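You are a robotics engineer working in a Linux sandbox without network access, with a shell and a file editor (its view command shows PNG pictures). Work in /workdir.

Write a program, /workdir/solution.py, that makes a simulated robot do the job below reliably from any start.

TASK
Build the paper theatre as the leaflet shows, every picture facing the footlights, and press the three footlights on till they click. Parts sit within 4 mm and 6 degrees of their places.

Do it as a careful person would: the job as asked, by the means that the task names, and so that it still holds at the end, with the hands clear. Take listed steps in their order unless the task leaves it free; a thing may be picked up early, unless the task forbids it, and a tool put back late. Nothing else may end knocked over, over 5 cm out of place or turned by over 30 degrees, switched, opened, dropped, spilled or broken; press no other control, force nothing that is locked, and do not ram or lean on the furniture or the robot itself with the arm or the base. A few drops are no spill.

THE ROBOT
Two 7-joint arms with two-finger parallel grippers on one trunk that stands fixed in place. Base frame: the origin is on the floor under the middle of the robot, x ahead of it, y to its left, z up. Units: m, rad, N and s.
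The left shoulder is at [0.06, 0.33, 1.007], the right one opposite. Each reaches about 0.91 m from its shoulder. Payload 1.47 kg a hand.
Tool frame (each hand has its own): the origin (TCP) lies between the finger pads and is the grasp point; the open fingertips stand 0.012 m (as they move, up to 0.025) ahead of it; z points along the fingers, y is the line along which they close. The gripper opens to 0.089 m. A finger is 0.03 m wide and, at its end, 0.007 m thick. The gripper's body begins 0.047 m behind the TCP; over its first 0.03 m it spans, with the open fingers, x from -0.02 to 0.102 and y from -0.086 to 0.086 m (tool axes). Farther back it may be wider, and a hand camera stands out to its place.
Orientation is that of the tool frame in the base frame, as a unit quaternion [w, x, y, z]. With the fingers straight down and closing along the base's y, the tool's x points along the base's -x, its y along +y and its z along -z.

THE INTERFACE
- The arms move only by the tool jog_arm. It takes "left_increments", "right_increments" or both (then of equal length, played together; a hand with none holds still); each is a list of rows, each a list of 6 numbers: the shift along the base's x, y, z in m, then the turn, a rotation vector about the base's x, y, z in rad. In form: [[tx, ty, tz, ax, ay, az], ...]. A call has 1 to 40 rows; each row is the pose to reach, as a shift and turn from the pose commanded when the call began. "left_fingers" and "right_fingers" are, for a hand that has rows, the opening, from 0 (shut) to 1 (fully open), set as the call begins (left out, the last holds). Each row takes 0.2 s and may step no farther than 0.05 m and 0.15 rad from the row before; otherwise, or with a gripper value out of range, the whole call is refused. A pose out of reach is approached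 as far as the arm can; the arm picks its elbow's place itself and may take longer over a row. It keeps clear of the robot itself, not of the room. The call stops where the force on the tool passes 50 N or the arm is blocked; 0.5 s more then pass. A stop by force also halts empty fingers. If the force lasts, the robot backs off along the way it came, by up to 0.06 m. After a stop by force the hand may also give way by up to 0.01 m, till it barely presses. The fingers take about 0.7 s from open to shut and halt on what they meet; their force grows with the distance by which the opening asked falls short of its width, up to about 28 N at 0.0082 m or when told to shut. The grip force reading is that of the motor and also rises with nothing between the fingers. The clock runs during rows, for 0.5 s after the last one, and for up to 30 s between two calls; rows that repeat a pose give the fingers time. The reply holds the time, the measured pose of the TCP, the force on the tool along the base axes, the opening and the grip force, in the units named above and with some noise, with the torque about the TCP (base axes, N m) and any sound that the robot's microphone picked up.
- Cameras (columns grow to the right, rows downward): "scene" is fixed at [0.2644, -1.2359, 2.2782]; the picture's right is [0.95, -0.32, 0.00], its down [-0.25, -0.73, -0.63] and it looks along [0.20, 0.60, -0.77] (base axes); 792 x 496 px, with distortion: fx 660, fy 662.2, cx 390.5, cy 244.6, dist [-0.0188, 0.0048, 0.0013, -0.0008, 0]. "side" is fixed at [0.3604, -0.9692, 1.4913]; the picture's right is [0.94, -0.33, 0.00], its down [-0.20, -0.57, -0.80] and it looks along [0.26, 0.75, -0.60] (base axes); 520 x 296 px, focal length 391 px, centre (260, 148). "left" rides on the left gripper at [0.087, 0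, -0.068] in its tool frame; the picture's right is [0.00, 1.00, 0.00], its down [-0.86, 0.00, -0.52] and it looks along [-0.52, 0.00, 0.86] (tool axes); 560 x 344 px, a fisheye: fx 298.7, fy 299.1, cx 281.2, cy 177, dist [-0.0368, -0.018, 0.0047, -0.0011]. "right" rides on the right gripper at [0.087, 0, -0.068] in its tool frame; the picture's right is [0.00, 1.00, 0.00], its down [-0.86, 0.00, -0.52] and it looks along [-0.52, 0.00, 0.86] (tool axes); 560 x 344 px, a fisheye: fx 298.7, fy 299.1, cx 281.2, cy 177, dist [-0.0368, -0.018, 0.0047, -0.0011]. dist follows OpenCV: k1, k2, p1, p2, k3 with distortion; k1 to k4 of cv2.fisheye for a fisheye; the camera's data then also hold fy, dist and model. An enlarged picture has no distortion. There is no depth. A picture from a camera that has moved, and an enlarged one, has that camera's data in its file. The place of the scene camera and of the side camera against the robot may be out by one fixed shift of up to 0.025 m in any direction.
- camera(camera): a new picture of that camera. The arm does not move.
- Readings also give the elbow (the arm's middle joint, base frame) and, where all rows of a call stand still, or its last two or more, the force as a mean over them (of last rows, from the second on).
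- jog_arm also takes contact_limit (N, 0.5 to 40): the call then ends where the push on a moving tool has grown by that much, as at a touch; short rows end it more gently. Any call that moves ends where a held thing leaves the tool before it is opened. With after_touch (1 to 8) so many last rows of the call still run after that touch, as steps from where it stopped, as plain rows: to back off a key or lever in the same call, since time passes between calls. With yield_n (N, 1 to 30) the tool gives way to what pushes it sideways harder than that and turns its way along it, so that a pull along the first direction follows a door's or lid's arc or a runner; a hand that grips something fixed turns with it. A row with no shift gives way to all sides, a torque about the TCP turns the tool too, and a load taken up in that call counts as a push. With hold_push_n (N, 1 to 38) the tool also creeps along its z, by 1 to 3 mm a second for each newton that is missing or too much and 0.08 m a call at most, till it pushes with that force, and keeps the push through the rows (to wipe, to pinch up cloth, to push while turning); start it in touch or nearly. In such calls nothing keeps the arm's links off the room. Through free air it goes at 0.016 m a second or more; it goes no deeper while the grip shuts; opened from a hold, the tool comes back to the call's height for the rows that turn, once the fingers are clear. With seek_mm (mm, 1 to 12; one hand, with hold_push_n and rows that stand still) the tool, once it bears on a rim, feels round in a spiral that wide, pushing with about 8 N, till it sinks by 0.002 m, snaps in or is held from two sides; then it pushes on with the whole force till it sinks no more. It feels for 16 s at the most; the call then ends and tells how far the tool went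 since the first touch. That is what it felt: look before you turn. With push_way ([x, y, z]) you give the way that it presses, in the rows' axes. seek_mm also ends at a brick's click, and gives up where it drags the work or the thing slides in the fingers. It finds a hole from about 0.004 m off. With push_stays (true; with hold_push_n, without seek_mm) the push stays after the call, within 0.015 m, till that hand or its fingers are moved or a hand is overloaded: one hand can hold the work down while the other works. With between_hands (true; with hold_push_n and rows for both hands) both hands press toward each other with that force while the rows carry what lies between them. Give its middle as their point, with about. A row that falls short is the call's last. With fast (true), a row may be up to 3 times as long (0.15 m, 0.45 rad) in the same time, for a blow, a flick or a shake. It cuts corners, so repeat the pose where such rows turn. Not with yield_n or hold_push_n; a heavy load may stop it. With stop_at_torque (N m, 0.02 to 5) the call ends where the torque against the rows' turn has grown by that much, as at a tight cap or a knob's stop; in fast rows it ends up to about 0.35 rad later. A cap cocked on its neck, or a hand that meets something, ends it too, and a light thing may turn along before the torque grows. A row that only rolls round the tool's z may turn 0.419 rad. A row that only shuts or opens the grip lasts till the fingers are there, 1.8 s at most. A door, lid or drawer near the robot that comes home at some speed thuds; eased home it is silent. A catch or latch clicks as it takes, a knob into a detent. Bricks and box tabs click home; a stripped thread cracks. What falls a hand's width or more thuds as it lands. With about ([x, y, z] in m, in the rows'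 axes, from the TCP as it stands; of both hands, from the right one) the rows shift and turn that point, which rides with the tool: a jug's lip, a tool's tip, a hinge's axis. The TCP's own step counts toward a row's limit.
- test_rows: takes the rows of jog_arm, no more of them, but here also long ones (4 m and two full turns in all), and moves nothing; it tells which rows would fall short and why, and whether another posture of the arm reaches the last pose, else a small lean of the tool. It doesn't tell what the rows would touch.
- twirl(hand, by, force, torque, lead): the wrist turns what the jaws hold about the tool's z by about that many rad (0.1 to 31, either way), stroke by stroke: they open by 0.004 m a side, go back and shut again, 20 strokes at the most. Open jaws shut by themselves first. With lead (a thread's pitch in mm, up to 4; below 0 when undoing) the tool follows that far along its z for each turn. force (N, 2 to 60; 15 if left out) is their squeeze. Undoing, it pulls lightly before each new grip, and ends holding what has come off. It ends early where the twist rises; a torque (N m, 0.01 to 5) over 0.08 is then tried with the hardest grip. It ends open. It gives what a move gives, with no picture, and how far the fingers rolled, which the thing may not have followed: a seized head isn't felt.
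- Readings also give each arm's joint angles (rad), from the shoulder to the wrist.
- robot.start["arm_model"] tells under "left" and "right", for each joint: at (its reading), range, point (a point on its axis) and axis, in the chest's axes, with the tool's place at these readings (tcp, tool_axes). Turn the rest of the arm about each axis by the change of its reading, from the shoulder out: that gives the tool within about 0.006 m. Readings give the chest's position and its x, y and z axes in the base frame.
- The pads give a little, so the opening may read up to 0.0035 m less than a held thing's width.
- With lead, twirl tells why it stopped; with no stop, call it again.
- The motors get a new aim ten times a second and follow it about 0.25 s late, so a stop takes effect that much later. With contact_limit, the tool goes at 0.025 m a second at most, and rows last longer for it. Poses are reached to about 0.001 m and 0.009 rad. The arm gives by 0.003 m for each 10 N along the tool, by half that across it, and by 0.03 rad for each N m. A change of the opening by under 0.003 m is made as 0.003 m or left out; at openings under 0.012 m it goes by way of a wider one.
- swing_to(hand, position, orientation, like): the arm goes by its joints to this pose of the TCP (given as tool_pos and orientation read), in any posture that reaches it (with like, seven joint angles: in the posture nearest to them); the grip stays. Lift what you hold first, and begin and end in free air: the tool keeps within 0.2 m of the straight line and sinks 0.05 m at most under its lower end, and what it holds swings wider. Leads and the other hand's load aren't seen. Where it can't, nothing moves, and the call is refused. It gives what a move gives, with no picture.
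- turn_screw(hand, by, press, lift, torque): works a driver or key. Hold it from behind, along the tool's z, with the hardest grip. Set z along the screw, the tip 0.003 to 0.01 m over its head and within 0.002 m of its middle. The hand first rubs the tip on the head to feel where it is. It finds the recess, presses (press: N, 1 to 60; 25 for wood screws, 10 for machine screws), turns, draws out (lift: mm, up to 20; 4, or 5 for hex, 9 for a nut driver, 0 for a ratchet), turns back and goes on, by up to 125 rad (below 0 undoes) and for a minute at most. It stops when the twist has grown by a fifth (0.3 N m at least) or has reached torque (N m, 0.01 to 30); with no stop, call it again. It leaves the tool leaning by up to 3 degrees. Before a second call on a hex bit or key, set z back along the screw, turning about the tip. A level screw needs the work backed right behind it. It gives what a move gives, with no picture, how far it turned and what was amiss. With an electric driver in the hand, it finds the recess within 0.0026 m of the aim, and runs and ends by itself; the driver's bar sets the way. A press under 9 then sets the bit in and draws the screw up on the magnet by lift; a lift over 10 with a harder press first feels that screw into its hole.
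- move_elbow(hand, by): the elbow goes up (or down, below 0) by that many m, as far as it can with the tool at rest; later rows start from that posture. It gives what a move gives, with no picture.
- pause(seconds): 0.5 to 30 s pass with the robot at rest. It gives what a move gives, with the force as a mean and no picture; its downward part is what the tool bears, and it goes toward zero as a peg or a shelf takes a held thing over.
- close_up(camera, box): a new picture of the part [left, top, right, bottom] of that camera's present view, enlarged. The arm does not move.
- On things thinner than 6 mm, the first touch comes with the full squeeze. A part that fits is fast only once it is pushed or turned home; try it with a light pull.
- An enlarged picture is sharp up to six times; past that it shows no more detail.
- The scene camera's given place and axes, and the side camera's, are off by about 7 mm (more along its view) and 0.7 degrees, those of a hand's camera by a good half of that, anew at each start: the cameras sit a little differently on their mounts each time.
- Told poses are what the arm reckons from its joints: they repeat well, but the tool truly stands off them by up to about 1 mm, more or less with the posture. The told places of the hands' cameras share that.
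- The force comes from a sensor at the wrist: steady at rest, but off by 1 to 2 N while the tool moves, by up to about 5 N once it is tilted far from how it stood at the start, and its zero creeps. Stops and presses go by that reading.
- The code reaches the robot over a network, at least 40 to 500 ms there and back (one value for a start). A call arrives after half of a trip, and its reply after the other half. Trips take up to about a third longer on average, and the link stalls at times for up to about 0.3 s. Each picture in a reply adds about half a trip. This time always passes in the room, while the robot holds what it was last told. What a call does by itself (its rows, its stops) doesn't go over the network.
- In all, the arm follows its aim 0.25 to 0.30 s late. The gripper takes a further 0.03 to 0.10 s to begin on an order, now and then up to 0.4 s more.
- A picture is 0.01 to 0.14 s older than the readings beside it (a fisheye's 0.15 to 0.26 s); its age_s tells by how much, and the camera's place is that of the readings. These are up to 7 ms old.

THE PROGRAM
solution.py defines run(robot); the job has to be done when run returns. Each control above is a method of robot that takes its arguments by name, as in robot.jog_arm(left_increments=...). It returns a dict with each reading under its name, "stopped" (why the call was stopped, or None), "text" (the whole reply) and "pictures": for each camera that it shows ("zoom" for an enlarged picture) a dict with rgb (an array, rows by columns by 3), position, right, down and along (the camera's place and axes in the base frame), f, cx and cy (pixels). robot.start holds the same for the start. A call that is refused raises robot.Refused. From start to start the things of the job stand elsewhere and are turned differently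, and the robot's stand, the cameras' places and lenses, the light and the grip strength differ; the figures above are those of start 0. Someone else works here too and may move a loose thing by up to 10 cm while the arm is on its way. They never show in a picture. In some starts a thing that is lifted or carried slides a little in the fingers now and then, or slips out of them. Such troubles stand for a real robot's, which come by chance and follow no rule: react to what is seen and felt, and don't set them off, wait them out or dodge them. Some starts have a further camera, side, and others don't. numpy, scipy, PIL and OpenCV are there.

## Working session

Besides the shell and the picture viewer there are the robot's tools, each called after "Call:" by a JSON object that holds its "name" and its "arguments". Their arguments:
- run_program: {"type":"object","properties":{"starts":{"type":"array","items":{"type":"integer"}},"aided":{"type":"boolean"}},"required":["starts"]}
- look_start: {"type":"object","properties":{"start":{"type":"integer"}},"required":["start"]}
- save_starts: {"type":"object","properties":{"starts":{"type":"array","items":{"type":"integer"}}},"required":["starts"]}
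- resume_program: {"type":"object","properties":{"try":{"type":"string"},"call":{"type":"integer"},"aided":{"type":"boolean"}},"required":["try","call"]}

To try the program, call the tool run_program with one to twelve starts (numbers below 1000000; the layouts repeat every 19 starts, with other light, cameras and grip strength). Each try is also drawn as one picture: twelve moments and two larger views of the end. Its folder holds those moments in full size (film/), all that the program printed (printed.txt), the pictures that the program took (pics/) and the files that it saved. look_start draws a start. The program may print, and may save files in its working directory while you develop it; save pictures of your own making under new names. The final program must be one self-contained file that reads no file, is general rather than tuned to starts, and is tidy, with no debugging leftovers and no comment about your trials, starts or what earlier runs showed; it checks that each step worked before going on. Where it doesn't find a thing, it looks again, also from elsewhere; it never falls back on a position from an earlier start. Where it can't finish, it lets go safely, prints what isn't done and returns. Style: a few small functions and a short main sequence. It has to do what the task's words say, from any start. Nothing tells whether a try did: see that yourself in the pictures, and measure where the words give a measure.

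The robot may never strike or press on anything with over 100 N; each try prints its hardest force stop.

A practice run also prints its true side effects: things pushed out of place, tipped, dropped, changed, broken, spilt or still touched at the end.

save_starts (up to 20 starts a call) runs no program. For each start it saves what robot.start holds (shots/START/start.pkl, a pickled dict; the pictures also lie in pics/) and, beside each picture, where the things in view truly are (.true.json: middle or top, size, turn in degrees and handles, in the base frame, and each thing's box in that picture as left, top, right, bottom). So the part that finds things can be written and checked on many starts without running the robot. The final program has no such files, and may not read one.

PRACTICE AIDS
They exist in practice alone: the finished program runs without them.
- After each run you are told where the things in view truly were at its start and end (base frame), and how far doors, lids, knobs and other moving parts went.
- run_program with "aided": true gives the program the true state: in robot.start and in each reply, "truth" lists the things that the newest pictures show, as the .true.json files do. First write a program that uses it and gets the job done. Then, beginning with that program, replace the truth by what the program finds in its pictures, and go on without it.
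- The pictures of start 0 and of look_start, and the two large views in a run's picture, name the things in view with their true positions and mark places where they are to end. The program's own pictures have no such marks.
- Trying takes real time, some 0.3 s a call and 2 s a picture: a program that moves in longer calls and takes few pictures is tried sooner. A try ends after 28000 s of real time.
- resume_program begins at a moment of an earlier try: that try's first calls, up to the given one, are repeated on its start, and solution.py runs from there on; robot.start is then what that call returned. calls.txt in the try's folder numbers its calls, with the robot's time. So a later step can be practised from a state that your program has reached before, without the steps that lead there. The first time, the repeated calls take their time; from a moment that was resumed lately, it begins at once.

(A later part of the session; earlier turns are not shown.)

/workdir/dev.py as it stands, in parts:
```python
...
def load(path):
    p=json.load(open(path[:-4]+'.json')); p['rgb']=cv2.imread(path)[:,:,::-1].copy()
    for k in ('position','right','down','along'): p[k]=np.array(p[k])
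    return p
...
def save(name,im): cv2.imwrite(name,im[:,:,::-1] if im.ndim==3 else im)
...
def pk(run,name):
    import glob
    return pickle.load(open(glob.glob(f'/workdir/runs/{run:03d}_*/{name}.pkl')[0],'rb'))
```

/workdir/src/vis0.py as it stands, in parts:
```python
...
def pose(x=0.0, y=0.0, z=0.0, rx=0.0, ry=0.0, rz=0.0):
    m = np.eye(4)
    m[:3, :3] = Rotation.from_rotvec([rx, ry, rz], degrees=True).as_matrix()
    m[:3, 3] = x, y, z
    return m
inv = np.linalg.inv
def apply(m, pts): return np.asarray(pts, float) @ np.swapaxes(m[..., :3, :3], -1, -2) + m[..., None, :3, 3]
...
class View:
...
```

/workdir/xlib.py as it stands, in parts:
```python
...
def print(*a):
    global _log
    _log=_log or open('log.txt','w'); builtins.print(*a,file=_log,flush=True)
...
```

View /workdir/v/a.png

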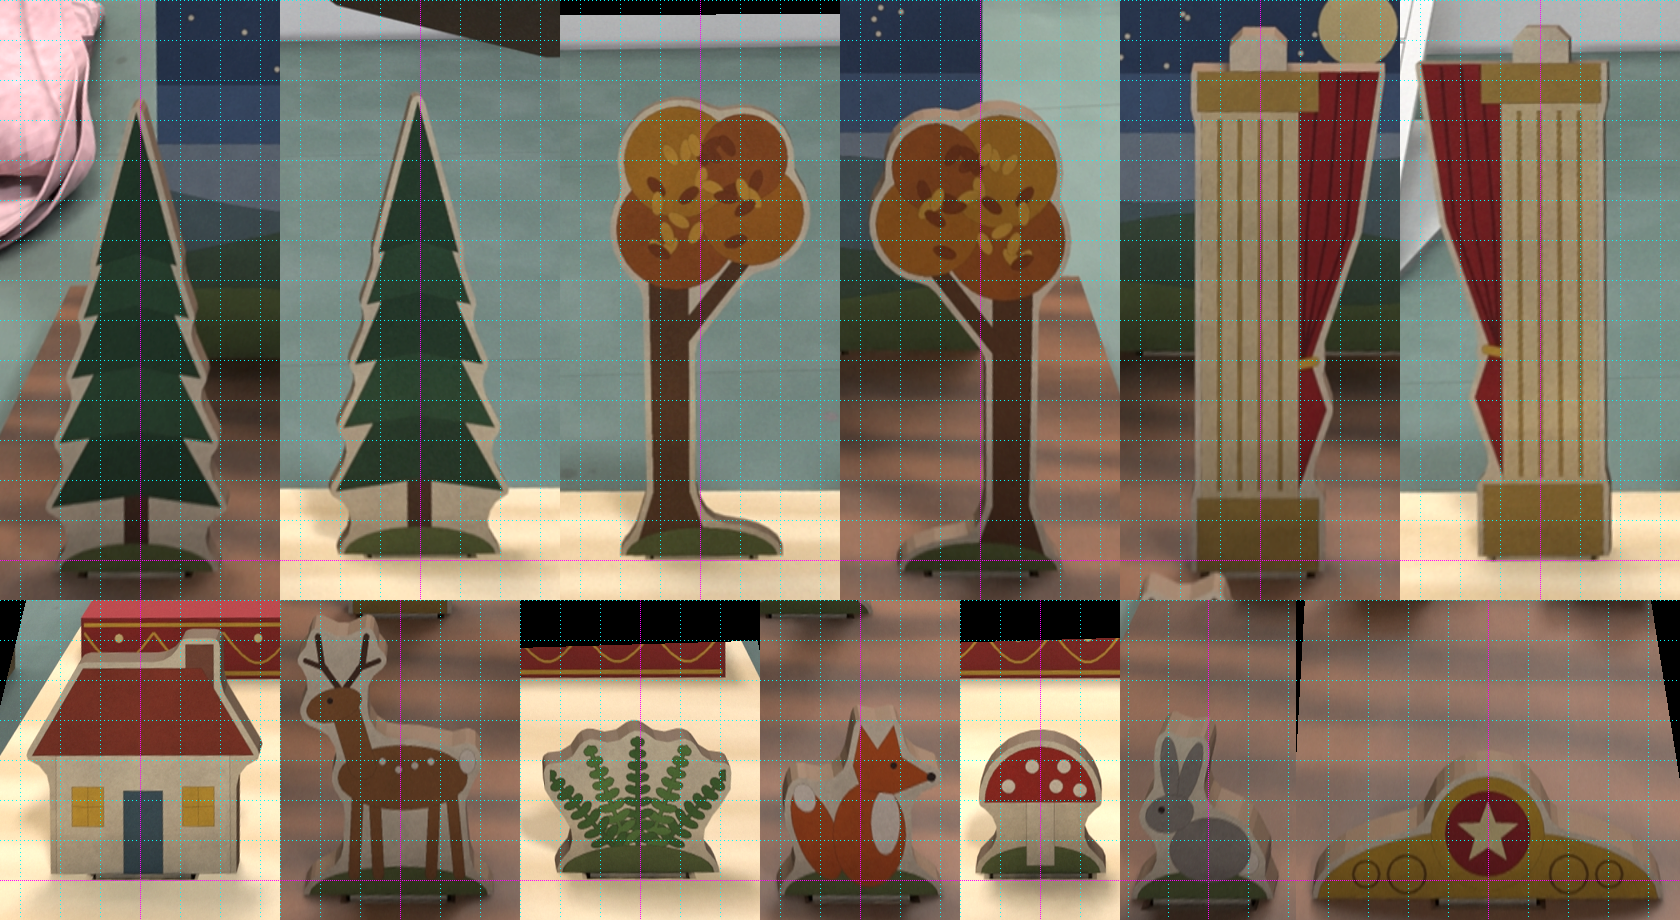

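```bash
cd /workdir
cat > shapes.py <<'E'
import numpy as np, cv2
def sym(p): return p+[(-x,z) for x,z in p[::-1]]
def mir(p): return [(-x,z) for x,z in p]
OUT=dict(
backdrop=sym([(88,0),(88,123.5)]),
pine=sym([(20,0),(17,9),(22,16.5),(18.5,26),(20.5,33.5),(16.5,43),(18,49),(13.5,58),(14,64),(10.5,72),(11,77),(1,114.5)]),
loak=[(-20,0),(21,0),(19,6),(10,9),(1,11),(-1.5,17),(-1.5,52),(13,71),(22,74),(27,84),(23,96),(22,107),(12,112),(3,111),(-5,113.5),(-16,109),(-20.5,99),(-20,88),(-22.5,80),(-20,71),(-14.5,66),(-13.5,14)],
lpillar=[(-16,0),(16,0),(16,20),(13,25),(17.5,41),(15,53),(24,82),(31,123.5),(7,123.5),(7,130),(4,132.5),(-4,132.5),(-7,130),(-7,123.5),(-16,123.5)],
cottage=[(-23.5,0),(23.5,0),(23.5,25),(29,30),(19,48),(19,58.5),(10,58.5),(7,53),(-16,53),(-29,30),(-23.5,25)],
deer=[(-23,0),(23,0),(18,9),(17,22),(20,35),(14,39),(-5,40),(-9,46),(-4,58),(-8,65),(-22,65),(-25,58),(-23,52),(-25,46),(-18,37),(-17,28),(-15,22),(-16,9)],
fern=sym([(21,0),(18,8),(23,25),(15,33),(1,35)]),
fox=[(-20,0),(20,0),(14,9),(14,24),(20,29),(12,35),(10,42),(-1,42),(-4,30),(-9,26),(-16,30),(-19,24),(-16,8)],
toadstool=sym([(16,0),(12,9),(15.5,18),(14,25),(8,31),(1,33)]),
hare=[(-17,0),(17,0),(15,15),(8,21),(2,24),(1,40),(-10,40),(-12,28),(-15,21),(-12,12)],
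crest=sym([(43,0),(38,8),(26,14),(16,17),(13,24),(8,29),(1,31)]))
OUT['roak']=mir(OUT['loak']);OUT['rpillar']=mir(OUT['lpillar'])
def inside(n,x,z):
    P=np.array(OUT[n],np.float32); return np.array([cv2.pointPolygonTest(P,(float(a),float(b)),True) for a,b in zip(x.ravel(),z.ravel())]).reshape(x.shape)
def cloud(n,step=2):
    x,z=np.meshgrid(np.arange(-90,91,step),np.arange(0,136,step)); m=inside(n,x,z)>=0
    P=np.array(OUT[n],float); E=np.vstack([np.linspace(a,b,int(np.linalg.norm(a-b)/step)+2) for a,b in zip(P,np.roll(P,1,0))])
    q=np.vstack([np.c_[x[m],z[m]],E]); return np.c_[q[:,0],0*q[:,0],q[:,1]]
# name, hand, rack uv, stage uv
PARTS=[('backdrop','L',(0,95),(0,68)),('cottage','R',(-70,-32.5),(-5,42)),('pine','L',(-75,35),(-60,42)),('pine','R',(80,92.5),(60,42)),
('deer','L',(0,-30),(26,16)),('roak','L',(75,35),(72,16)),('loak','R',(10,92.5),(-72,16)),
('fox','L',(75,-30),(-14,-10)),('fern','L',(-75,-30),(-60,-10)),('fern','R',(70,-32.5),(60,-10)),
('toadstool','R',(0,-32.5),(-38,-36)),('hare','L',(-75,-85),(30,-36)),('lpillar','L',(-5,35),(-94,-36)),('rpillar','R',(-65,92.5),(94,-36)),('crest','L',(30,-85),(0,-36))]
E
cat > design.py <<'E'
import sys; sys.path+=['/workdir/src']
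from shapes import *; from vis0 import pose,apply,inv
import json
CL={n:cloud(n) for n in OUT}
def half(x,s,w):
    a=abs(x); h=np.full(x.shape,-99.)
    def put(m,v): h[m]=np.maximum(h,v)[m]
    o=(w-3)/2
    put((a<16)&(s>-1)&(s<41),8.5+o)
    hull=np.interp(s,[0,9.5,57,70],[8.5,15.5,33,35])
    put((a<16)&(s>0)&(s<70),8.5+o+(hull-8.5)*np.clip((16-a)/8,0,1))
    put((a<14.5)&(s>40)&(s<72),23+o)
    put((a<7.5)&(s>56)&(s<110),np.interp(s,[56,60.5,63,110],[33,52,54,42])+o*0.7)
    put((s>70)&(a<np.interp(s,[70,80,170],[21,24,39])),np.interp(s,[70,80,150,185],[45,51,49,40]))
    put((x>-63)&(x<0)&(s>104)&(s<147),17)
    put(np.hypot(x-87,s-100)<19,13)
    return h
def grip(gx,gz,lean,side):
    # tip frame in card frame: lean>0 = hand toward +u ; side=+1 camera toward +u
    m=np.eye(4); m[:3,:3]=[[side,0,0],[0,-side,0],[0,0,-1]]
    return pose(gx,0,gz,0,lean,0)@m
def pen(T,pts,w):
    if not len(pts): return -99
    p=apply(inv(T),pts); return (half(p[:,0],-p[:,2],w)+1.5-abs(p[:,1])).max()
def wrist(T,h):
    S=np.array([60,330 if h=='L' else -330,1007]); z=T[:3,2]; d=S-(T[:3,3]-271.5*z); al=d@z
    return np.hypot(al,np.sqrt(d@d-al*al)-76)
LAY=[]
for s in range(19):
    th=json.load(open(f'shots/{s}/pics/000_scene.true.json'))['things']
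    g=lambda n:[t for t in th if t['name'].startswith(n)][0]
    L=pose(*np.array(g('deer')['centre'][:2])*1000,760,0,0,g('deer')['yaw'])@pose(1,30); Rr=pose(*np.array(g('toad')['centre'][:2])*1000,760,0,0,g('toad')['yaw'])@pose(0,32.5)
    edge=500 if L[0,3]>660 else 450
    LAY.append(dict(L=L,R=Rr,S=pose(edge+95,(L[1,3]+Rr[1,3])/2,770,0,0,-90)))
def study(i,gx,gz,lean,side,pitch=0,up=0,ppitch=0):
    n,h,r,st=PARTS[i]; G=grip(gx,gz,lean,side); z=143 if n=='crest' else 0
    on=np.vstack([np.zeros((0,3))]+[apply(pose(*p[3],-7,-1.7)@pose(0,0,7),CL[p[0]]) for p in PARTS[:i]])
    rk=np.vstack([np.zeros((0,3))]+[apply(pose(*p[2],-7,2 if p[0] in('backdrop','lpillar','roak') else 0)@pose(0,0,7),CL[p[0]]) for p in PARTS[i+1:] if p[1]==h])
    A=pose(*r,-7,ppitch)@pose(0,0,7)@G; B=pose(*st,z,pitch)@pose(0,0,up)@G
    p=apply(inv(G),CL[n]); area=4*((abs(p[:,0])<15)&(p[:,2]<-1.5)&(p[:,2]>-39)).sum()
    print(f'{n:9s}{h} g({gx},{gz}) lean {lean:3d} side {side:2d} area {area:4d} | pen rack {pen(A,rk,12):5.1f} stage {pen(B,on,3):5.1f} open {pen(B,on,8):5.1f} | reach pick {max(wrist(pose(z=16)@l[h]@A,h) for l in LAY):.0f} place {max(wrist(pose(z=18-up)@l["S"]@B,h) for l in LAY):.0f}')
if __name__=='__main__':
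    for l in LAY: print(np.round([l['L'][0,3],l['L'][1,3],l['R'][0,3],l['R'][1,3],l['L'][1,3]-l['R'][1,3]-250]),end=' ')
    print()
    for a in (-30,-40,-50): study(0,0,108,a,1,ppitch=2)
    for a in (0,10): study(1,8,47,a,-1,11,11)
    for a in (0,-20,-35): study(2,0,90,a,1)
    for a in (0,-15,-30,-40): study(3,0,90,a,-1,ppitch=2)
    for a in (-20,-35,-50): study(4,-10,50,a,1,1.5,0,2)
    for a in (-35,-45,-50): study(5,0,98,a,1,1,0,2)
    for a in (-10,0,15,30): study(6,0,96,a,-1,1,0,2)
    for a in (-10,-20,-30): study(7,4,29,a,1,1,0,2)
    for a in (-35,-45,-55): study(8,-8,22,a,1,1,0,2)
    for a in (35,45,55): study(9,8,22,a,-1,1,0,2)
    for a in (0,15,25): study(10,0,20,a,-1,1,0,2)
    for a in (-20,-30,-40): study(11,-1,26,a,1,1,0,2)
    for a in (0,-20,-30): study(12,3,108,a,1,0,0,2)
    for a in (-10,0,15,30): study(13,-3,108,a,-1,0,0,2)
    for a in (-20,-30,-45): study(14,0,17,a,1,0,0,2)
E
python3 design.py
```

```text
[ 686.  134.  679. -433.  317.] [ 675.  135.  686. -401.  286.] [ 625.   85.  632. -489.  324.] [ 675.  135.  682. -430.  315.] [ 675.   85.  687. -478.  313.] [ 675.  185.  678. -365.  300.] [ 679.  278.  684. -277.  305.] [ 694.  237.  675. -293.  280.] [ 575.  185.  578. -365.  300.] [ 680.  230.  678. -329.  310.] [ 625.   85.  636. -481.  316.] [ 633.  232.  635. -315.  297.] [ 675.  185.  680. -352.  287.] [ 625.   85.  633. -476.  311.] [ 625.  185.  641. -376.  311.] [ 686.  181.  678. -365.  296.] [ 625.  235.  637. -342.  327.] [ 595.  175.  585. -390.  315.] [ 675.  135.  681. -409.  294.] 
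backdrop L g(0,108) lean -30 side  1 area  540 | pen rack -31.8 stage -99.0 open -99.0 | reach pick 647 place 654
backdrop L g(0,108) lean -40 side  1 area  616 | pen rack -32.0 stage -99.0 open -99.0 | reach pick 646 place 631
backdrop L g(0,108) lean -50 side  1 area  740 | pen rack -31.9 stage -99.0 open -99.0 | reach pick 650 place 613
cottage  R g(8,47) lean   0 side -1 area  268 | pen rack -66.3 stage -12.1 open -10.4 | reach pick 539 place 541
cottage  R g(8,47) lean  10 side -1 area  276 | pen rack -66.4 stage  -4.3 open  -2.5 | reach pick 540 place 517
pine     L g(0,90) lean   0 side  1 area  308 | pen rack -97.7 stage  -4.1 open  -1.6 | reach pick 610 place 681
pine     L g(0,90) lean -20 side  1 area  296 | pen rack -97.7 stage  -2.3 open   0.2 | reach pick 603 place 623
pine     L g(0,90) lean -35 side  1 area  304 | pen rack -97.7 stage  -0.4 open   2.1 | reach pick 611 place 587
pine     R g(0,90) lean   0 side -1 area  308 | pen rack -97.7 stage  -4.1 open  -1.6 | reach pick 682 place 579
pine     R g(0,90) lean -15 side -1 area  300 | pen rack -97.7 stage  -3.0 open  -0.5 | reach pick 659 place 611
pine     R g(0,90) lean -30 side -1 area  300 | pen rack  10.2 stage  -0.7 open   1.8 | reach pick 648 place 645
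pine     R g(0,90) lean -40 side -1 area  292 | pen rack  11.0 stage  11.5 open  11.5 | reach pick 656 place 667
deer     L g(-10,50) lean -20 side  1 area  408 | pen rack -18.0 stage  -2.9 open  -1.1 | reach pick 521 place 635
deer     L g(-10,50) lean -35 side  1 area  444 | pen rack -35.7 stage  19.6 open  19.6 | reach pick 519 place 597
deer     L g(-10,50) lean -50 side  1 area  448 | pen rack -39.2 stage  21.5 open  21.5 | reach pick 531 place 571
roak     L g(0,98) lean -35 side  1 area  512 | pen rack -97.5 stage -10.5 open  -8.0 | reach pick 590 place 637
roak     L g(0,98) lean -45 side  1 area  524 | pen rack -97.5 stage -10.6 open  -8.1 | reach pick 582 place 614
roak     L g(0,98) lean -50 side  1 area  556 | pen rack  52.5 stage -10.7 open  -8.2 | reach pick 581 place 605
loak     R g(0,96) lean -10 side -1 area  512 | pen rack -97.7 stage -17.0 open -14.5 | reach pick 650 place 648
loak     R g(0,96) lean   0 side -1 area  516 | pen rack -97.7 stage -14.8 open -12.3 | reach pick 662 place 619
loak     R g(0,96) lean  15 side -1 area  520 | pen rack -97.7 stage -10.5 open  -8.0 | reach pick 683 place 577
loak     R g(0,96) lean  30 side -1 area  560 | pen rack -97.7 stage -10.0 open  -7.5 | reach pick 706 place 541
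fox      L g(4,29) lean -10 side  1 area  280 | pen rack -46.5 stage -15.8 open -13.3 | reach pick 565 place 629
fox      L g(4,29) lean -20 side  1 area  300 | pen rack -12.8 stage  21.7 open  21.7 | reach pick 546 place 599
fox      L g(4,29) lean -30 side  1 area  304 | pen rack -12.5 stage  25.3 open  27.1 | reach pick 531 place 573
fern     L g(-8,22) lean -35 side  1 area  360 | pen rack -29.9 stage  17.9 open  17.9 | reach pick 535 place 530
fern     L g(-8,22) lean -45 side  1 area  336 | pen rack -31.3 stage  -3.0 open  -0.5 | reach pick 548 place 515
fern     L g(-8,22) lean -55 side  1 area  352 | pen rack -32.3 stage  -4.6 open  -2.1 | reach pick 563 place 505
fern     R g(8,22) lean  35 side -1 area  360 | pen rack -97.7 stage  17.9 open  17.9 | reach pick 640 place 456
fern     R g(8,22) lean  45 side -1 area  336 | pen rack -97.7 stage  -3.0 open  -0.5 | reach pick 665 place 461
fern     R g(8,22) lean  55 side -1 area  352 | pen rack -97.7 stage  -4.6 open  -2.1 | reach pick 689 place 472
toadstoolR g(0,20) lean   0 side -1 area  388 | pen rack -114.4 stage  -0.7 open   1.1 | reach pick 531 place 545
toadstoolR g(0,20) lean  15 side -1 area  368 | pen rack -115.0 stage -10.0 open  -7.5 | reach pick 556 place 504
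toadstoolR g(0,20) lean  25 side -1 area  376 | pen rack -222.7 stage  -9.7 open  -7.2 | reach pick 575 place 482
hare     L g(-1,26) lean -20 side  1 area  292 | pen rack -97.7 stage -17.6 open -15.1 | reach pick 466 place 605
hare     L g(-1,26) lean -30 side  1 area  316 | pen rack -97.7 stage  -5.6 open  -5.6 | reach pick 475 place 577
hare     L g(-1,26) lean -40 side  1 area  336 | pen rack -97.7 stage  -3.7 open  -3.7 | reach pick 487 place 555
lpillar  L g(3,108) lean   0 side  1 area  648 | pen rack -216.1 stage -43.3 open -40.8 | reach pick 623 place 608
lpillar  L g(3,108) lean -20 side  1 area  708 | pen rack -216.1 stage -45.4 open -42.9 | reach pick 594 place 546
lpillar  L g(3,108) lean -30 side  1 area  728 | pen rack -216.1 stage -45.4 open -42.9 | reach pick 588 place 519
rpillar  R g(-3,108) lean -10 side -1 area  676 | pen rack -99.0 stage -42.1 open -39.6 | reach pick 670 place 525
rpillar  R g(-3,108) lean   0 side -1 area  648 | pen rack -99.0 stage -43.3 open -40.8 | reach pick 658 place 504
rpillar  R g(-3,108) lean  15 side -1 area  688 | pen rack -99.0 stage -44.9 open -42.4 | reach pick 661 place 474
rpillar  R g(-3,108) lean  30 side -1 area  728 | pen rack -99.0 stage -45.4 open -42.9 | reach pick 677 place 451
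crest    L g(0,17) lean -20 side  1 area  392 | pen rack -99.0 stage -97.7 open -97.7 | reach pick 477 place 614
crest    L g(0,17) lean -30 side  1 area  396 | pen rack -99.0 stage -97.7 open -97.7 | reach pick 464 place 582
crest    L g(0,17) lean -45 side  1 area  424 | pen rack -99.0 stage -97.7 open -97.7 | reach pick 465 place 542
```

```bash
cd /workdir; cat > src/10_head.py <<'E'
"""Build the paper theatre as its leaflet shows.

The hand cameras are calibrated on the stage, the racks are drawn within reach and the stage is
turned to face the robot. Then the parts go in, in the leaflet's order: one hand carries a part by
its faces while the camera of the other measures how it hangs and checks that it is seated.

Lengths are in mm and angles in degrees. A pose is a 4 x 4 matrix. In the frame of every piece of
the kit x points to the audience's right, y away from the audience and z up.
"""
from dataclasses import dataclass

import cv2
import numpy as np
from numpy.linalg import inv, norm
from scipy.optimize import least_squares
from scipy.spatial.transform import Rotation


# ---------------------------------------------------------------------------------------- geometry

def pose(x=0.0, y=0.0, z=0.0, rx=0.0, ry=0.0, rz=0.0):
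    matrix = np.eye(4)
    matrix[:3, :3] = Rotation.from_rotvec([rx, ry, rz], degrees=True).as_matrix()
    matrix[:3, 3] = x, y, z
    return matrix


def six(matrix):
    """The six numbers from which pose() makes this matrix."""
    return np.r_[matrix[:3, 3], Rotation.from_matrix(matrix[:3, :3]).as_rotvec(degrees=True)]


def apply(matrix, points):
    return np.asarray(points, float) @ matrix[:3, :3].T + matrix[:3, 3]


def unit(vector):
    return np.asarray(vector, float) / norm(vector)


def yaw(matrix):
    return np.degrees(np.arctan2(matrix[1, 0], matrix[0, 0]))


def apart(a, b, point=(0, 0, 0)):
    """How far two poses are from each other: the distance at a point of theirs, and the angle."""
    return norm(apply(a, point) - apply(b, point)), norm(six(inv(a) @ b)[3:])


def blend(a, b, share):
    return a @ pose(*six(inv(a) @ b) * share)


def turned(matrix, pivot, turn):
    """The pose after a turn (a rotation vector in the base frame) about a point."""
    return pose(*pivot, *turn) @ pose(*-np.asarray(pivot)) @ matrix


def box(x, y, z):
    return np.array([(a, b, c) for a in x for b in y for c in z], float)


E
cat > src/20_art.py <<'E'
# ----------------------------------------------------------------------------------------- the kit

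COLOURS = dict(card=(172, 158, 132), leaf=(70, 92, 46), fir=(38, 68, 46), bark=(86, 54, 34),
               rust=(146, 78, 30), gold=(156, 118, 42), red=(126, 34, 36), blue=(56, 76, 104),
               grey=(116, 110, 106), night=(32, 42, 76), hill=(52, 72, 70), white=(215, 210, 200),
               table=(100, 125, 113), beech=(212, 160, 98), walnut=(104, 76, 66),
               birch=(226, 202, 160), slot=(50, 32, 18))

# Each picture is a list of "colour x,z x,z ..." shapes, painted in turn; the first is the outline.
# Two pairs are an ellipse (middle, radii). A "*" adds the mirror image of the points before it.
PICTURES = {
    "backdrop": """night 88,0 88,124 *; blue 88,0 88,86 *; hill 88,0 88,58 *; fir 88,0 88,38 *;
        card 30,98 11,11""",
    "pine": """card 20,0 17,9 22,16 19,26 20,33 17,43 18,49 14,64 11,77 1,114 *; bark 3,5 3,20 *;
        leaf 19,0 14,5 5,7 *; fir 3,18 21,17 13,33 19,33 12,49 17,49 10,63 13,63 8,76 10,76 0,112 *""",
    "oak": """card -20,0 21,0 19,6 1,11 -1,17 -1,52 13,71 22,74 27,84 22,107 12,112 -5,113 -16,109
        -20,99 -22,80 -20,71 -14,66 -13,14; bark -16,4 -12,17 -13,68 -3,68 -3,60 8,73 12,73 -3,53
        -3,17 1,6; leaf 19,0 14,5 5,7 *; rust -6,80 15,13; gold -5,99 14,13; rust 13,85 13,12;
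        rust 11,100 11,10""",
    "pillar": """card -16,0 16,0 16,20 13,25 17,41 15,53 24,82 31,123 7,123 7,130 4,132 -4,132 -7,130
        -7,123 -16,123; red 10,19 10,123 29,123 22,82 13,52 16,40; gold 15,0 15,18 *;
        gold 15,113 15,123 *""",
    "cottage": """card -23,0 23,0 23,25 29,30 19,48 19,58 10,58 7,53 -16,53 -29,30 -23,25;
        red 27,30 15,51 *; bark 11,51 17,48 17,57 11,57; blue 5,0 5,21 *; gold -14,17 4,5;
        gold 14,17 4,5""",
    "deer": """card -23,0 23,0 18,9 17,22 20,35 14,39 -5,40 -9,46 -4,58 -8,65 -22,65 -25,46 -18,37
        -16,9; leaf 22,0 16,5 5,7 *; rust 1,29 17,8; rust -15,32 -16,45 -10,47 -6,35; rust -16,47 7,4;
        rust -13,4 -11,24 -4,24 -4,4 -7,4 -8,22 -10,4; rust 7,4 7,24 14,24 16,4 13,4 11,22 10,4""",
    "fern": """card 21,0 18,8 23,25 15,33 1,35 *; leaf 19,0 10,7 17,13 22,25 19,25 8,14 13,31 10,32
        3,16 2,33 *""",
    "fox": """card -20,0 20,0 14,9 14,24 20,29 12,35 10,42 -1,42 -4,30 -9,26 -16,30 -19,24 -16,8;
        leaf 18,0 14,5 5,7 *; rust 2,14 9,12; rust -10,14 7,10; rust -1,25 0,41 4,35 8,41 10,34 19,29
        8,25; card 6,18 3,7; card -14,24 3,3""",
    "toadstool": """card 16,0 12,9 15,18 14,25 8,31 1,33 *; leaf 15,0 11,5 4,7 *; card 3,2 3,18 *;
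        red 14,18 12,25 7,30 1,32 *""",
    "hare": """card -17,0 17,0 15,15 8,21 2,24 1,40 -10,40 -12,28 -15,21 -12,12; leaf 15,0 11,5 4,7 *;
        grey 3,11 10,8; grey -7,20 6,5; grey -7,31 2,7; grey -2,31 2,7""",
    "crest": """gold 43,0 38,8 26,14 16,17 13,24 8,29 1,31 *; red 0,15 10,10;
        card 0,11 4,9 3,14 7,17 2,18 0,22 *""",
}


class Sprite:
    """A flat picture of a thing, to be sought in the cameras' pictures."""

    def __init__(self, shapes, cell):
        self.shapes, self.cell = shapes, cell
        corners = np.vstack([points for _, points in shapes])
        self.low, self.high = corners.min(0), corners.max(0)
        size = np.ceil((self.high - self.low) / cell).astype(int)
        canvas = np.zeros((4 * size[1], 4 * size[0], 4), np.uint8)
        for colour, points in shapes:
            pixels = np.round(((points - self.low) * 4 / cell - 0.5) * 16).astype(np.int32)
            cv2.fillPoly(canvas, [pixels], COLOURS[colour] + (255,), shift=4)
        small = cv2.resize(canvas, tuple(size), interpolation=cv2.INTER_AREA)
        self.rgb, self.mask = small[..., :3].astype(np.float32), small[..., 3] == 255
        self.points = self.low + cell * (np.dstack(np.meshgrid(*map(np.arange, size))) + 0.5)


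def shapes_of(text, mirrored=False):
    shapes = []
    for shape in text.split(";"):
        colour, *words = shape.split()
        points = np.array([word.split(",") for word in words if word != "*"], float)
        if words[-1] == "*":
            points = np.vstack([points, points[::-1] * (-1, 1)])
        elif len(points) == 2:
            angles = np.radians(np.arange(0, 360, 15))
            points = points[0] + points[1] * np.c_[np.cos(angles), np.sin(angles)]
        shapes.append((colour, points * (-1 if mirrored else 1, 1)))
    return shapes


E
sed -i 's/97.5,2)/95,2)/; s/37.5,/35,/g; s/-27.5,/-30,/g; s/-82.5,/-85,/g' /tmp/t3.py; python3 /tmp/t3.py
cat > /tmp/t4.py <<'E'
import sys; sys.path+=['/workdir']
from dev import save,pk
import pickle
exec(open('src/10_head.py').read()+open('src/20_art.py').read())
out=pickle.load(open('faces.pkl','rb'))
def ov(i,n,w,top,m=False):
    im=np.clip(out[i]*1.4,0,255).astype(np.uint8)
    for c,p in shapes_of(PICTURES[n],m): cv2.polylines(im,[np.round(np.c_[400+p[:,0]*4,560-p[:,1]*4]).astype(np.int32)],True,(0,255,255))
    return im[560-top*4:,400-w*4:400+w*4]
a=np.hstack([ov(1,'backdrop',100,140),ov(2,'pine',30,140),ov(6,'oak',35,140,True),ov(13,'pillar',45,140)]); b=np.hstack([ov(i,n,w,70) for i,n,w in ((4,'cottage',35),(7,'deer',30),(9,'fern',30),(10,'fox',25),(11,'toadstool',20),(12,'hare',22),(15,'crest',48))])
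save('v/a.png',cv2.resize(np.vstack([a,b]),None,fx=.8,fy=.8,interpolation=cv2.INTER_AREA))
sys.path+=['src']; import vis0
FIX,RK=pickle.load(open('cal11.pkl','rb')); K=pose(635.15,-315.12,760,0,0,-91.85)
def ray(n,px):
    v=vis0.View(pk(8,n),FIX['right']); M=inv(K)@v.pose; return M[:3,3],unit(M[:3,:3]@np.r_[(np.array(px)-v.centre)/v.f,1])
def tri(*rs):
    A=sum(np.eye(3)-np.outer(d,d) for o,d in rs); b=sum((np.eye(3)-np.outer(d,d))@o for o,d in rs); return np.linalg.solve(A,b).round(1)
def gr(r,z): return (r[0]+r[1]*(z-r[0][2])/r[1][2]).round(1)
print('beam slot',tri(ray('rackR',(333,281)),ray('rackR2',(356,282))))
print([gr(ray('rackR2',p),20) for p in ((350,59),(381,60),(333,489),(361,491))])
print('bulb',tri(ray('lamp0',(372,278)),ray('rackR2',(123,272))))
print('lamp', [gr(ray('lamp0',p),z) for p,z in (((248,278),0),((294,278),9),((345,215),9),((350,341),9))], ray('lamp0',(280,280)))
E
python3 /tmp/t4.py
```

```text
left [633.62 232.36 758.99  -0.    -0.   -94.06]
right [ 635.15 -315.12  759.44   -0.     -0.    -91.85]
beam slot [ 0.2 35.3 19. ]
[array([-113.5,   27.1,   20. ]), array([-113.5,   42.8,   20. ]), array([112.9,  27.8,  20. ]), array([113.6,  43. ,  20. ])]
bulb [ -0.4 -88.6  13.3]
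lamp [array([  0.2, -96.2,   0. ]), array([  0.3, -96.1,   9. ]), array([ -7.6, -89.5,   9. ]), array([  7.3, -88.2,   9. ])] (array([  13.88206941, -238.82328414,  222.11250148]), array([-0.05159644,  0.55089616, -0.83297733]))
```

View /workdir/v/a.png

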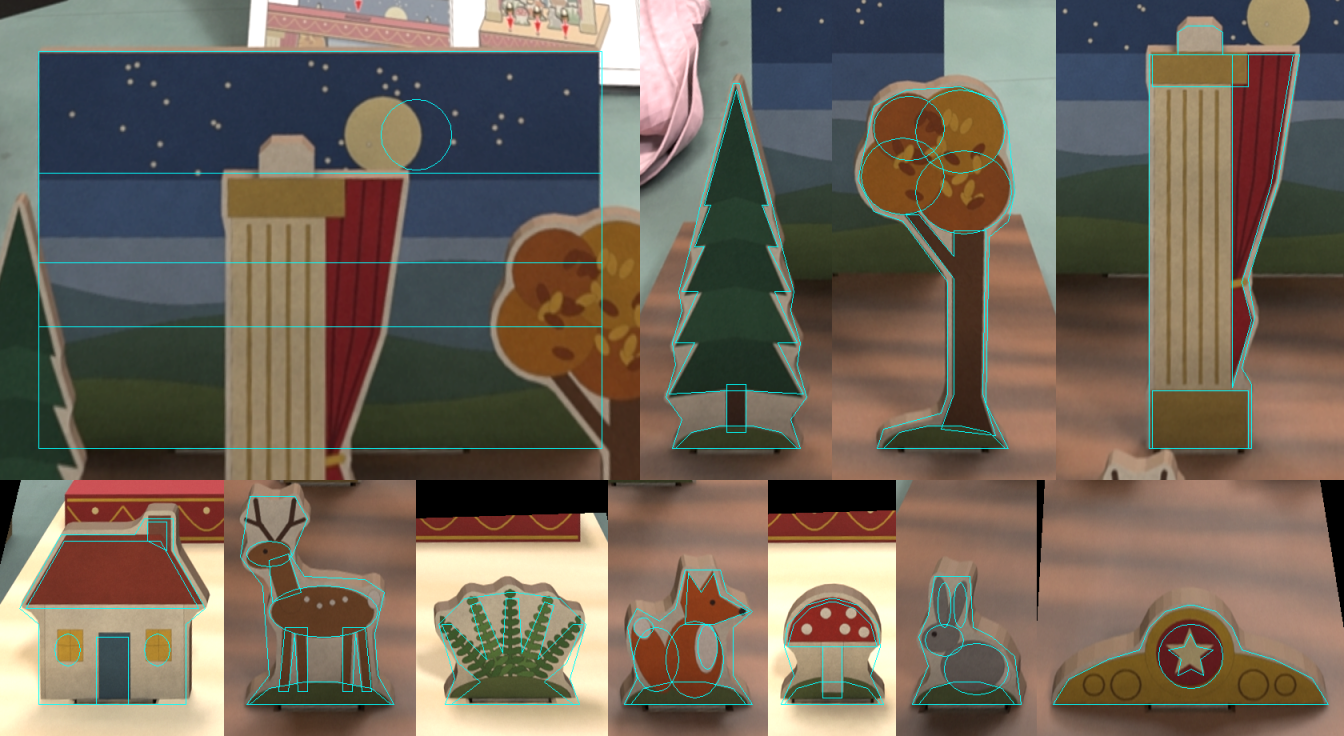

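```bash
cd /workdir && ls && cat src/10_head.py && cat src/20_art.py
```

```text
all.txt
cal11.pkl
design.py
dev.py
e.py
faces.pkl
pics
runs
shapes.py
shots
solution.py
src
start0
v
xlib.py
"""Build the paper theatre as its leaflet shows.

The hand cameras are calibrated on the stage, the racks are drawn within reach and the stage is
turned to face the robot. Then the parts go in, in the leaflet's order: one hand carries a part by
its faces while the camera of the other measures how it hangs and checks that it is seated.

Lengths are in mm and angles in degrees. A pose is a 4 x 4 matrix. In the frame of every piece of
the kit x points to the audience's right, y away from the audience and z up.
"""
from dataclasses import dataclass

import cv2
import numpy as np
from numpy.linalg import inv, norm
from scipy.optimize import least_squares
from scipy.spatial.transform import Rotation


# ---------------------------------------------------------------------------------------- geometry

def pose(x=0.0, y=0.0, z=0.0, rx=0.0, ry=0.0, rz=0.0):
    matrix = np.eye(4)
    matrix[:3, :3] = Rotation.from_rotvec([rx, ry, rz], degrees=True).as_matrix()
    matrix[:3, 3] = x, y, z
    return matrix


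def six(matrix):
    """The six numbers from which pose() makes this matrix."""
    return np.r_[matrix[:3, 3], Rotation.from_matrix(matrix[:3, :3]).as_rotvec(degrees=True)]


def apply(matrix, points):
    return np.asarray(points, float) @ matrix[:3, :3].T + matrix[:3, 3]


def unit(vector):
    return np.asarray(vector, float) / norm(vector)


def yaw(matrix):
    return np.degrees(np.arctan2(matrix[1, 0], matrix[0, 0]))


def apart(a, b, point=(0, 0, 0)):
    """How far two poses are from each other: the distance at a point of theirs, and the angle."""
    return norm(apply(a, point) - apply(b, point)), norm(six(inv(a) @ b)[3:])


def blend(a, b, share):
    return a @ pose(*six(inv(a) @ b) * share)


def turned(matrix, pivot, turn):
    """The pose after a turn (a rotation vector in the base frame) about a point."""
    return pose(*pivot, *turn) @ pose(*-np.asarray(pivot)) @ matrix


def box(x, y, z):
    return np.array([(a, b, c) for a in x for b in y for c in z], float)


# ----------------------------------------------------------------------------------------- the kit

COLOURS = dict(card=(172, 158, 132), leaf=(70, 92, 46), fir=(38, 68, 46), bark=(86, 54, 34),
               rust=(146, 78, 30), gold=(156, 118, 42), red=(126, 34, 36), blue=(56, 76, 104),
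               grey=(116, 110, 106), night=(32, 42, 76), hill=(52, 72, 70), white=(215, 210, 200),
               table=(100, 125, 113), beech=(212, 160, 98), walnut=(104, 76, 66),
               birch=(226, 202, 160), slot=(50, 32, 18))

# Each picture is a list of "colour x,z x,z ..." shapes, painted in turn; the first is the outline.
# Two pairs are an ellipse (middle, radii). A "*" adds the mirror image of the points before it.
PICTURES = {
    "backdrop": """night 88,0 88,124 *; blue 88,0 88,86 *; hill 88,0 88,58 *; fir 88,0 88,38 *;
        card 30,98 11,11""",
    "pine": """card 20,0 17,9 22,16 19,26 20,33 17,43 18,49 14,64 11,77 1,114 *; bark 3,5 3,20 *;
        leaf 19,0 14,5 5,7 *; fir 3,18 21,17 13,33 19,33 12,49 17,49 10,63 13,63 8,76 10,76 0,112 *""",
    "oak": """card -20,0 21,0 19,6 1,11 -1,17 -1,52 13,71 22,74 27,84 22,107 12,112 -5,113 -16,109
        -20,99 -22,80 -20,71 -14,66 -13,14; bark -16,4 -12,17 -13,68 -3,68 -3,60 8,73 12,73 -3,53
        -3,17 1,6; leaf 19,0 14,5 5,7 *; rust -6,80 15,13; gold -5,99 14,13; rust 13,85 13,12;
        rust 11,100 11,10""",
    "pillar": """card -16,0 16,0 16,20 13,25 17,41 15,53 24,82 31,123 7,123 7,130 4,132 -4,132 -7,130
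        -7,123 -16,123; red 10,19 10,123 29,123 22,82 13,52 16,40; gold 15,0 15,18 *;
        gold 15,113 15,123 *""",
    "cottage": """card -23,0 23,0 23,25 29,30 19,48 19,58 10,58 7,53 -16,53 -29,30 -23,25;
        red 27,30 15,51 *; bark 11,51 17,48 17,57 11,57; blue 5,0 5,21 *; gold -14,17 4,5;
        gold 14,17 4,5""",
    "deer": """card -23,0 23,0 18,9 17,22 20,35 14,39 -5,40 -9,46 -4,58 -8,65 -22,65 -25,46 -18,37
        -16,9; leaf 22,0 16,5 5,7 *; rust 1,29 17,8; rust -15,32 -16,45 -10,47 -6,35; rust -16,47 7,4;
        rust -13,4 -11,24 -4,24 -4,4 -7,4 -8,22 -10,4; rust 7,4 7,24 14,24 16,4 13,4 11,22 10,4""",
    "fern": """card 21,0 18,8 23,25 15,33 1,35 *; leaf 19,0 10,7 17,13 22,25 19,25 8,14 13,31 10,32
        3,16 2,33 *""",
    "fox": """card -20,0 20,0 14,9 14,24 20,29 12,35 10,42 -1,42 -4,30 -9,26 -16,30 -19,24 -16,8;
        leaf 18,0 14,5 5,7 *; rust 2,14 9,12; rust -10,14 7,10; rust -1,25 0,41 4,35 8,41 10,34 19,29
        8,25; card 6,18 3,7; card -14,24 3,3""",
    "toadstool": """card 16,0 12,9 15,18 14,25 8,31 1,33 *; leaf 15,0 11,5 4,7 *; card 3,2 3,18 *;
        red 14,18 12,25 7,30 1,32 *""",
    "hare": """card -17,0 17,0 15,15 8,21 2,24 1,40 -10,40 -12,28 -15,21 -12,12; leaf 15,0 11,5 4,7 *;
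        grey 3,11 10,8; grey -7,20 6,5; grey -7,31 2,7; grey -2,31 2,7""",
    "crest": """gold 43,0 38,8 26,14 16,17 13,24 8,29 1,31 *; red 0,15 10,10;
        card 0,11 4,9 3,14 7,17 2,18 0,22 *""",
}


class Sprite:
    """A flat picture of a thing, to be sought in the cameras' pictures."""

    def __init__(self, shapes, cell):
        self.shapes, self.cell = shapes, cell
        corners = np.vstack([points for _, points in shapes])
        self.low, self.high = corners.min(0), corners.max(0)
        size = np.ceil((self.high - self.low) / cell).astype(int)
        canvas = np.zeros((4 * size[1], 4 * size[0], 4), np.uint8)
        for colour, points in shapes:
            pixels = np.round(((points - self.low) * 4 / cell - 0.5) * 16).astype(np.int32)
            cv2.fillPoly(canvas, [pixels], COLOURS[colour] + (255,), shift=4)
        small = cv2.resize(canvas, tuple(size), interpolation=cv2.INTER_AREA)
        self.rgb, self.mask = small[..., :3].astype(np.float32), small[..., 3] == 255
        self.points = self.low + cell * (np.dstack(np.meshgrid(*map(np.arange, size))) + 0.5)


def shapes_of(text, mirrored=False):
    shapes = []
    for shape in text.split(";"):
        colour, *words = shape.split()
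        points = np.array([word.split(",") for word in words if word != "*"], float)
        if words[-1] == "*":
            points = np.vstack([points, points[::-1] * (-1, 1)])
        elif len(points) == 2:
            angles = np.radians(np.arange(0, 360, 15))
            points = points[0] + points[1] * np.c_[np.cos(angles), np.sin(angles)]
        shapes.append((colour, points * (-1 if mirrored else 1, 1)))
    return shapes
```

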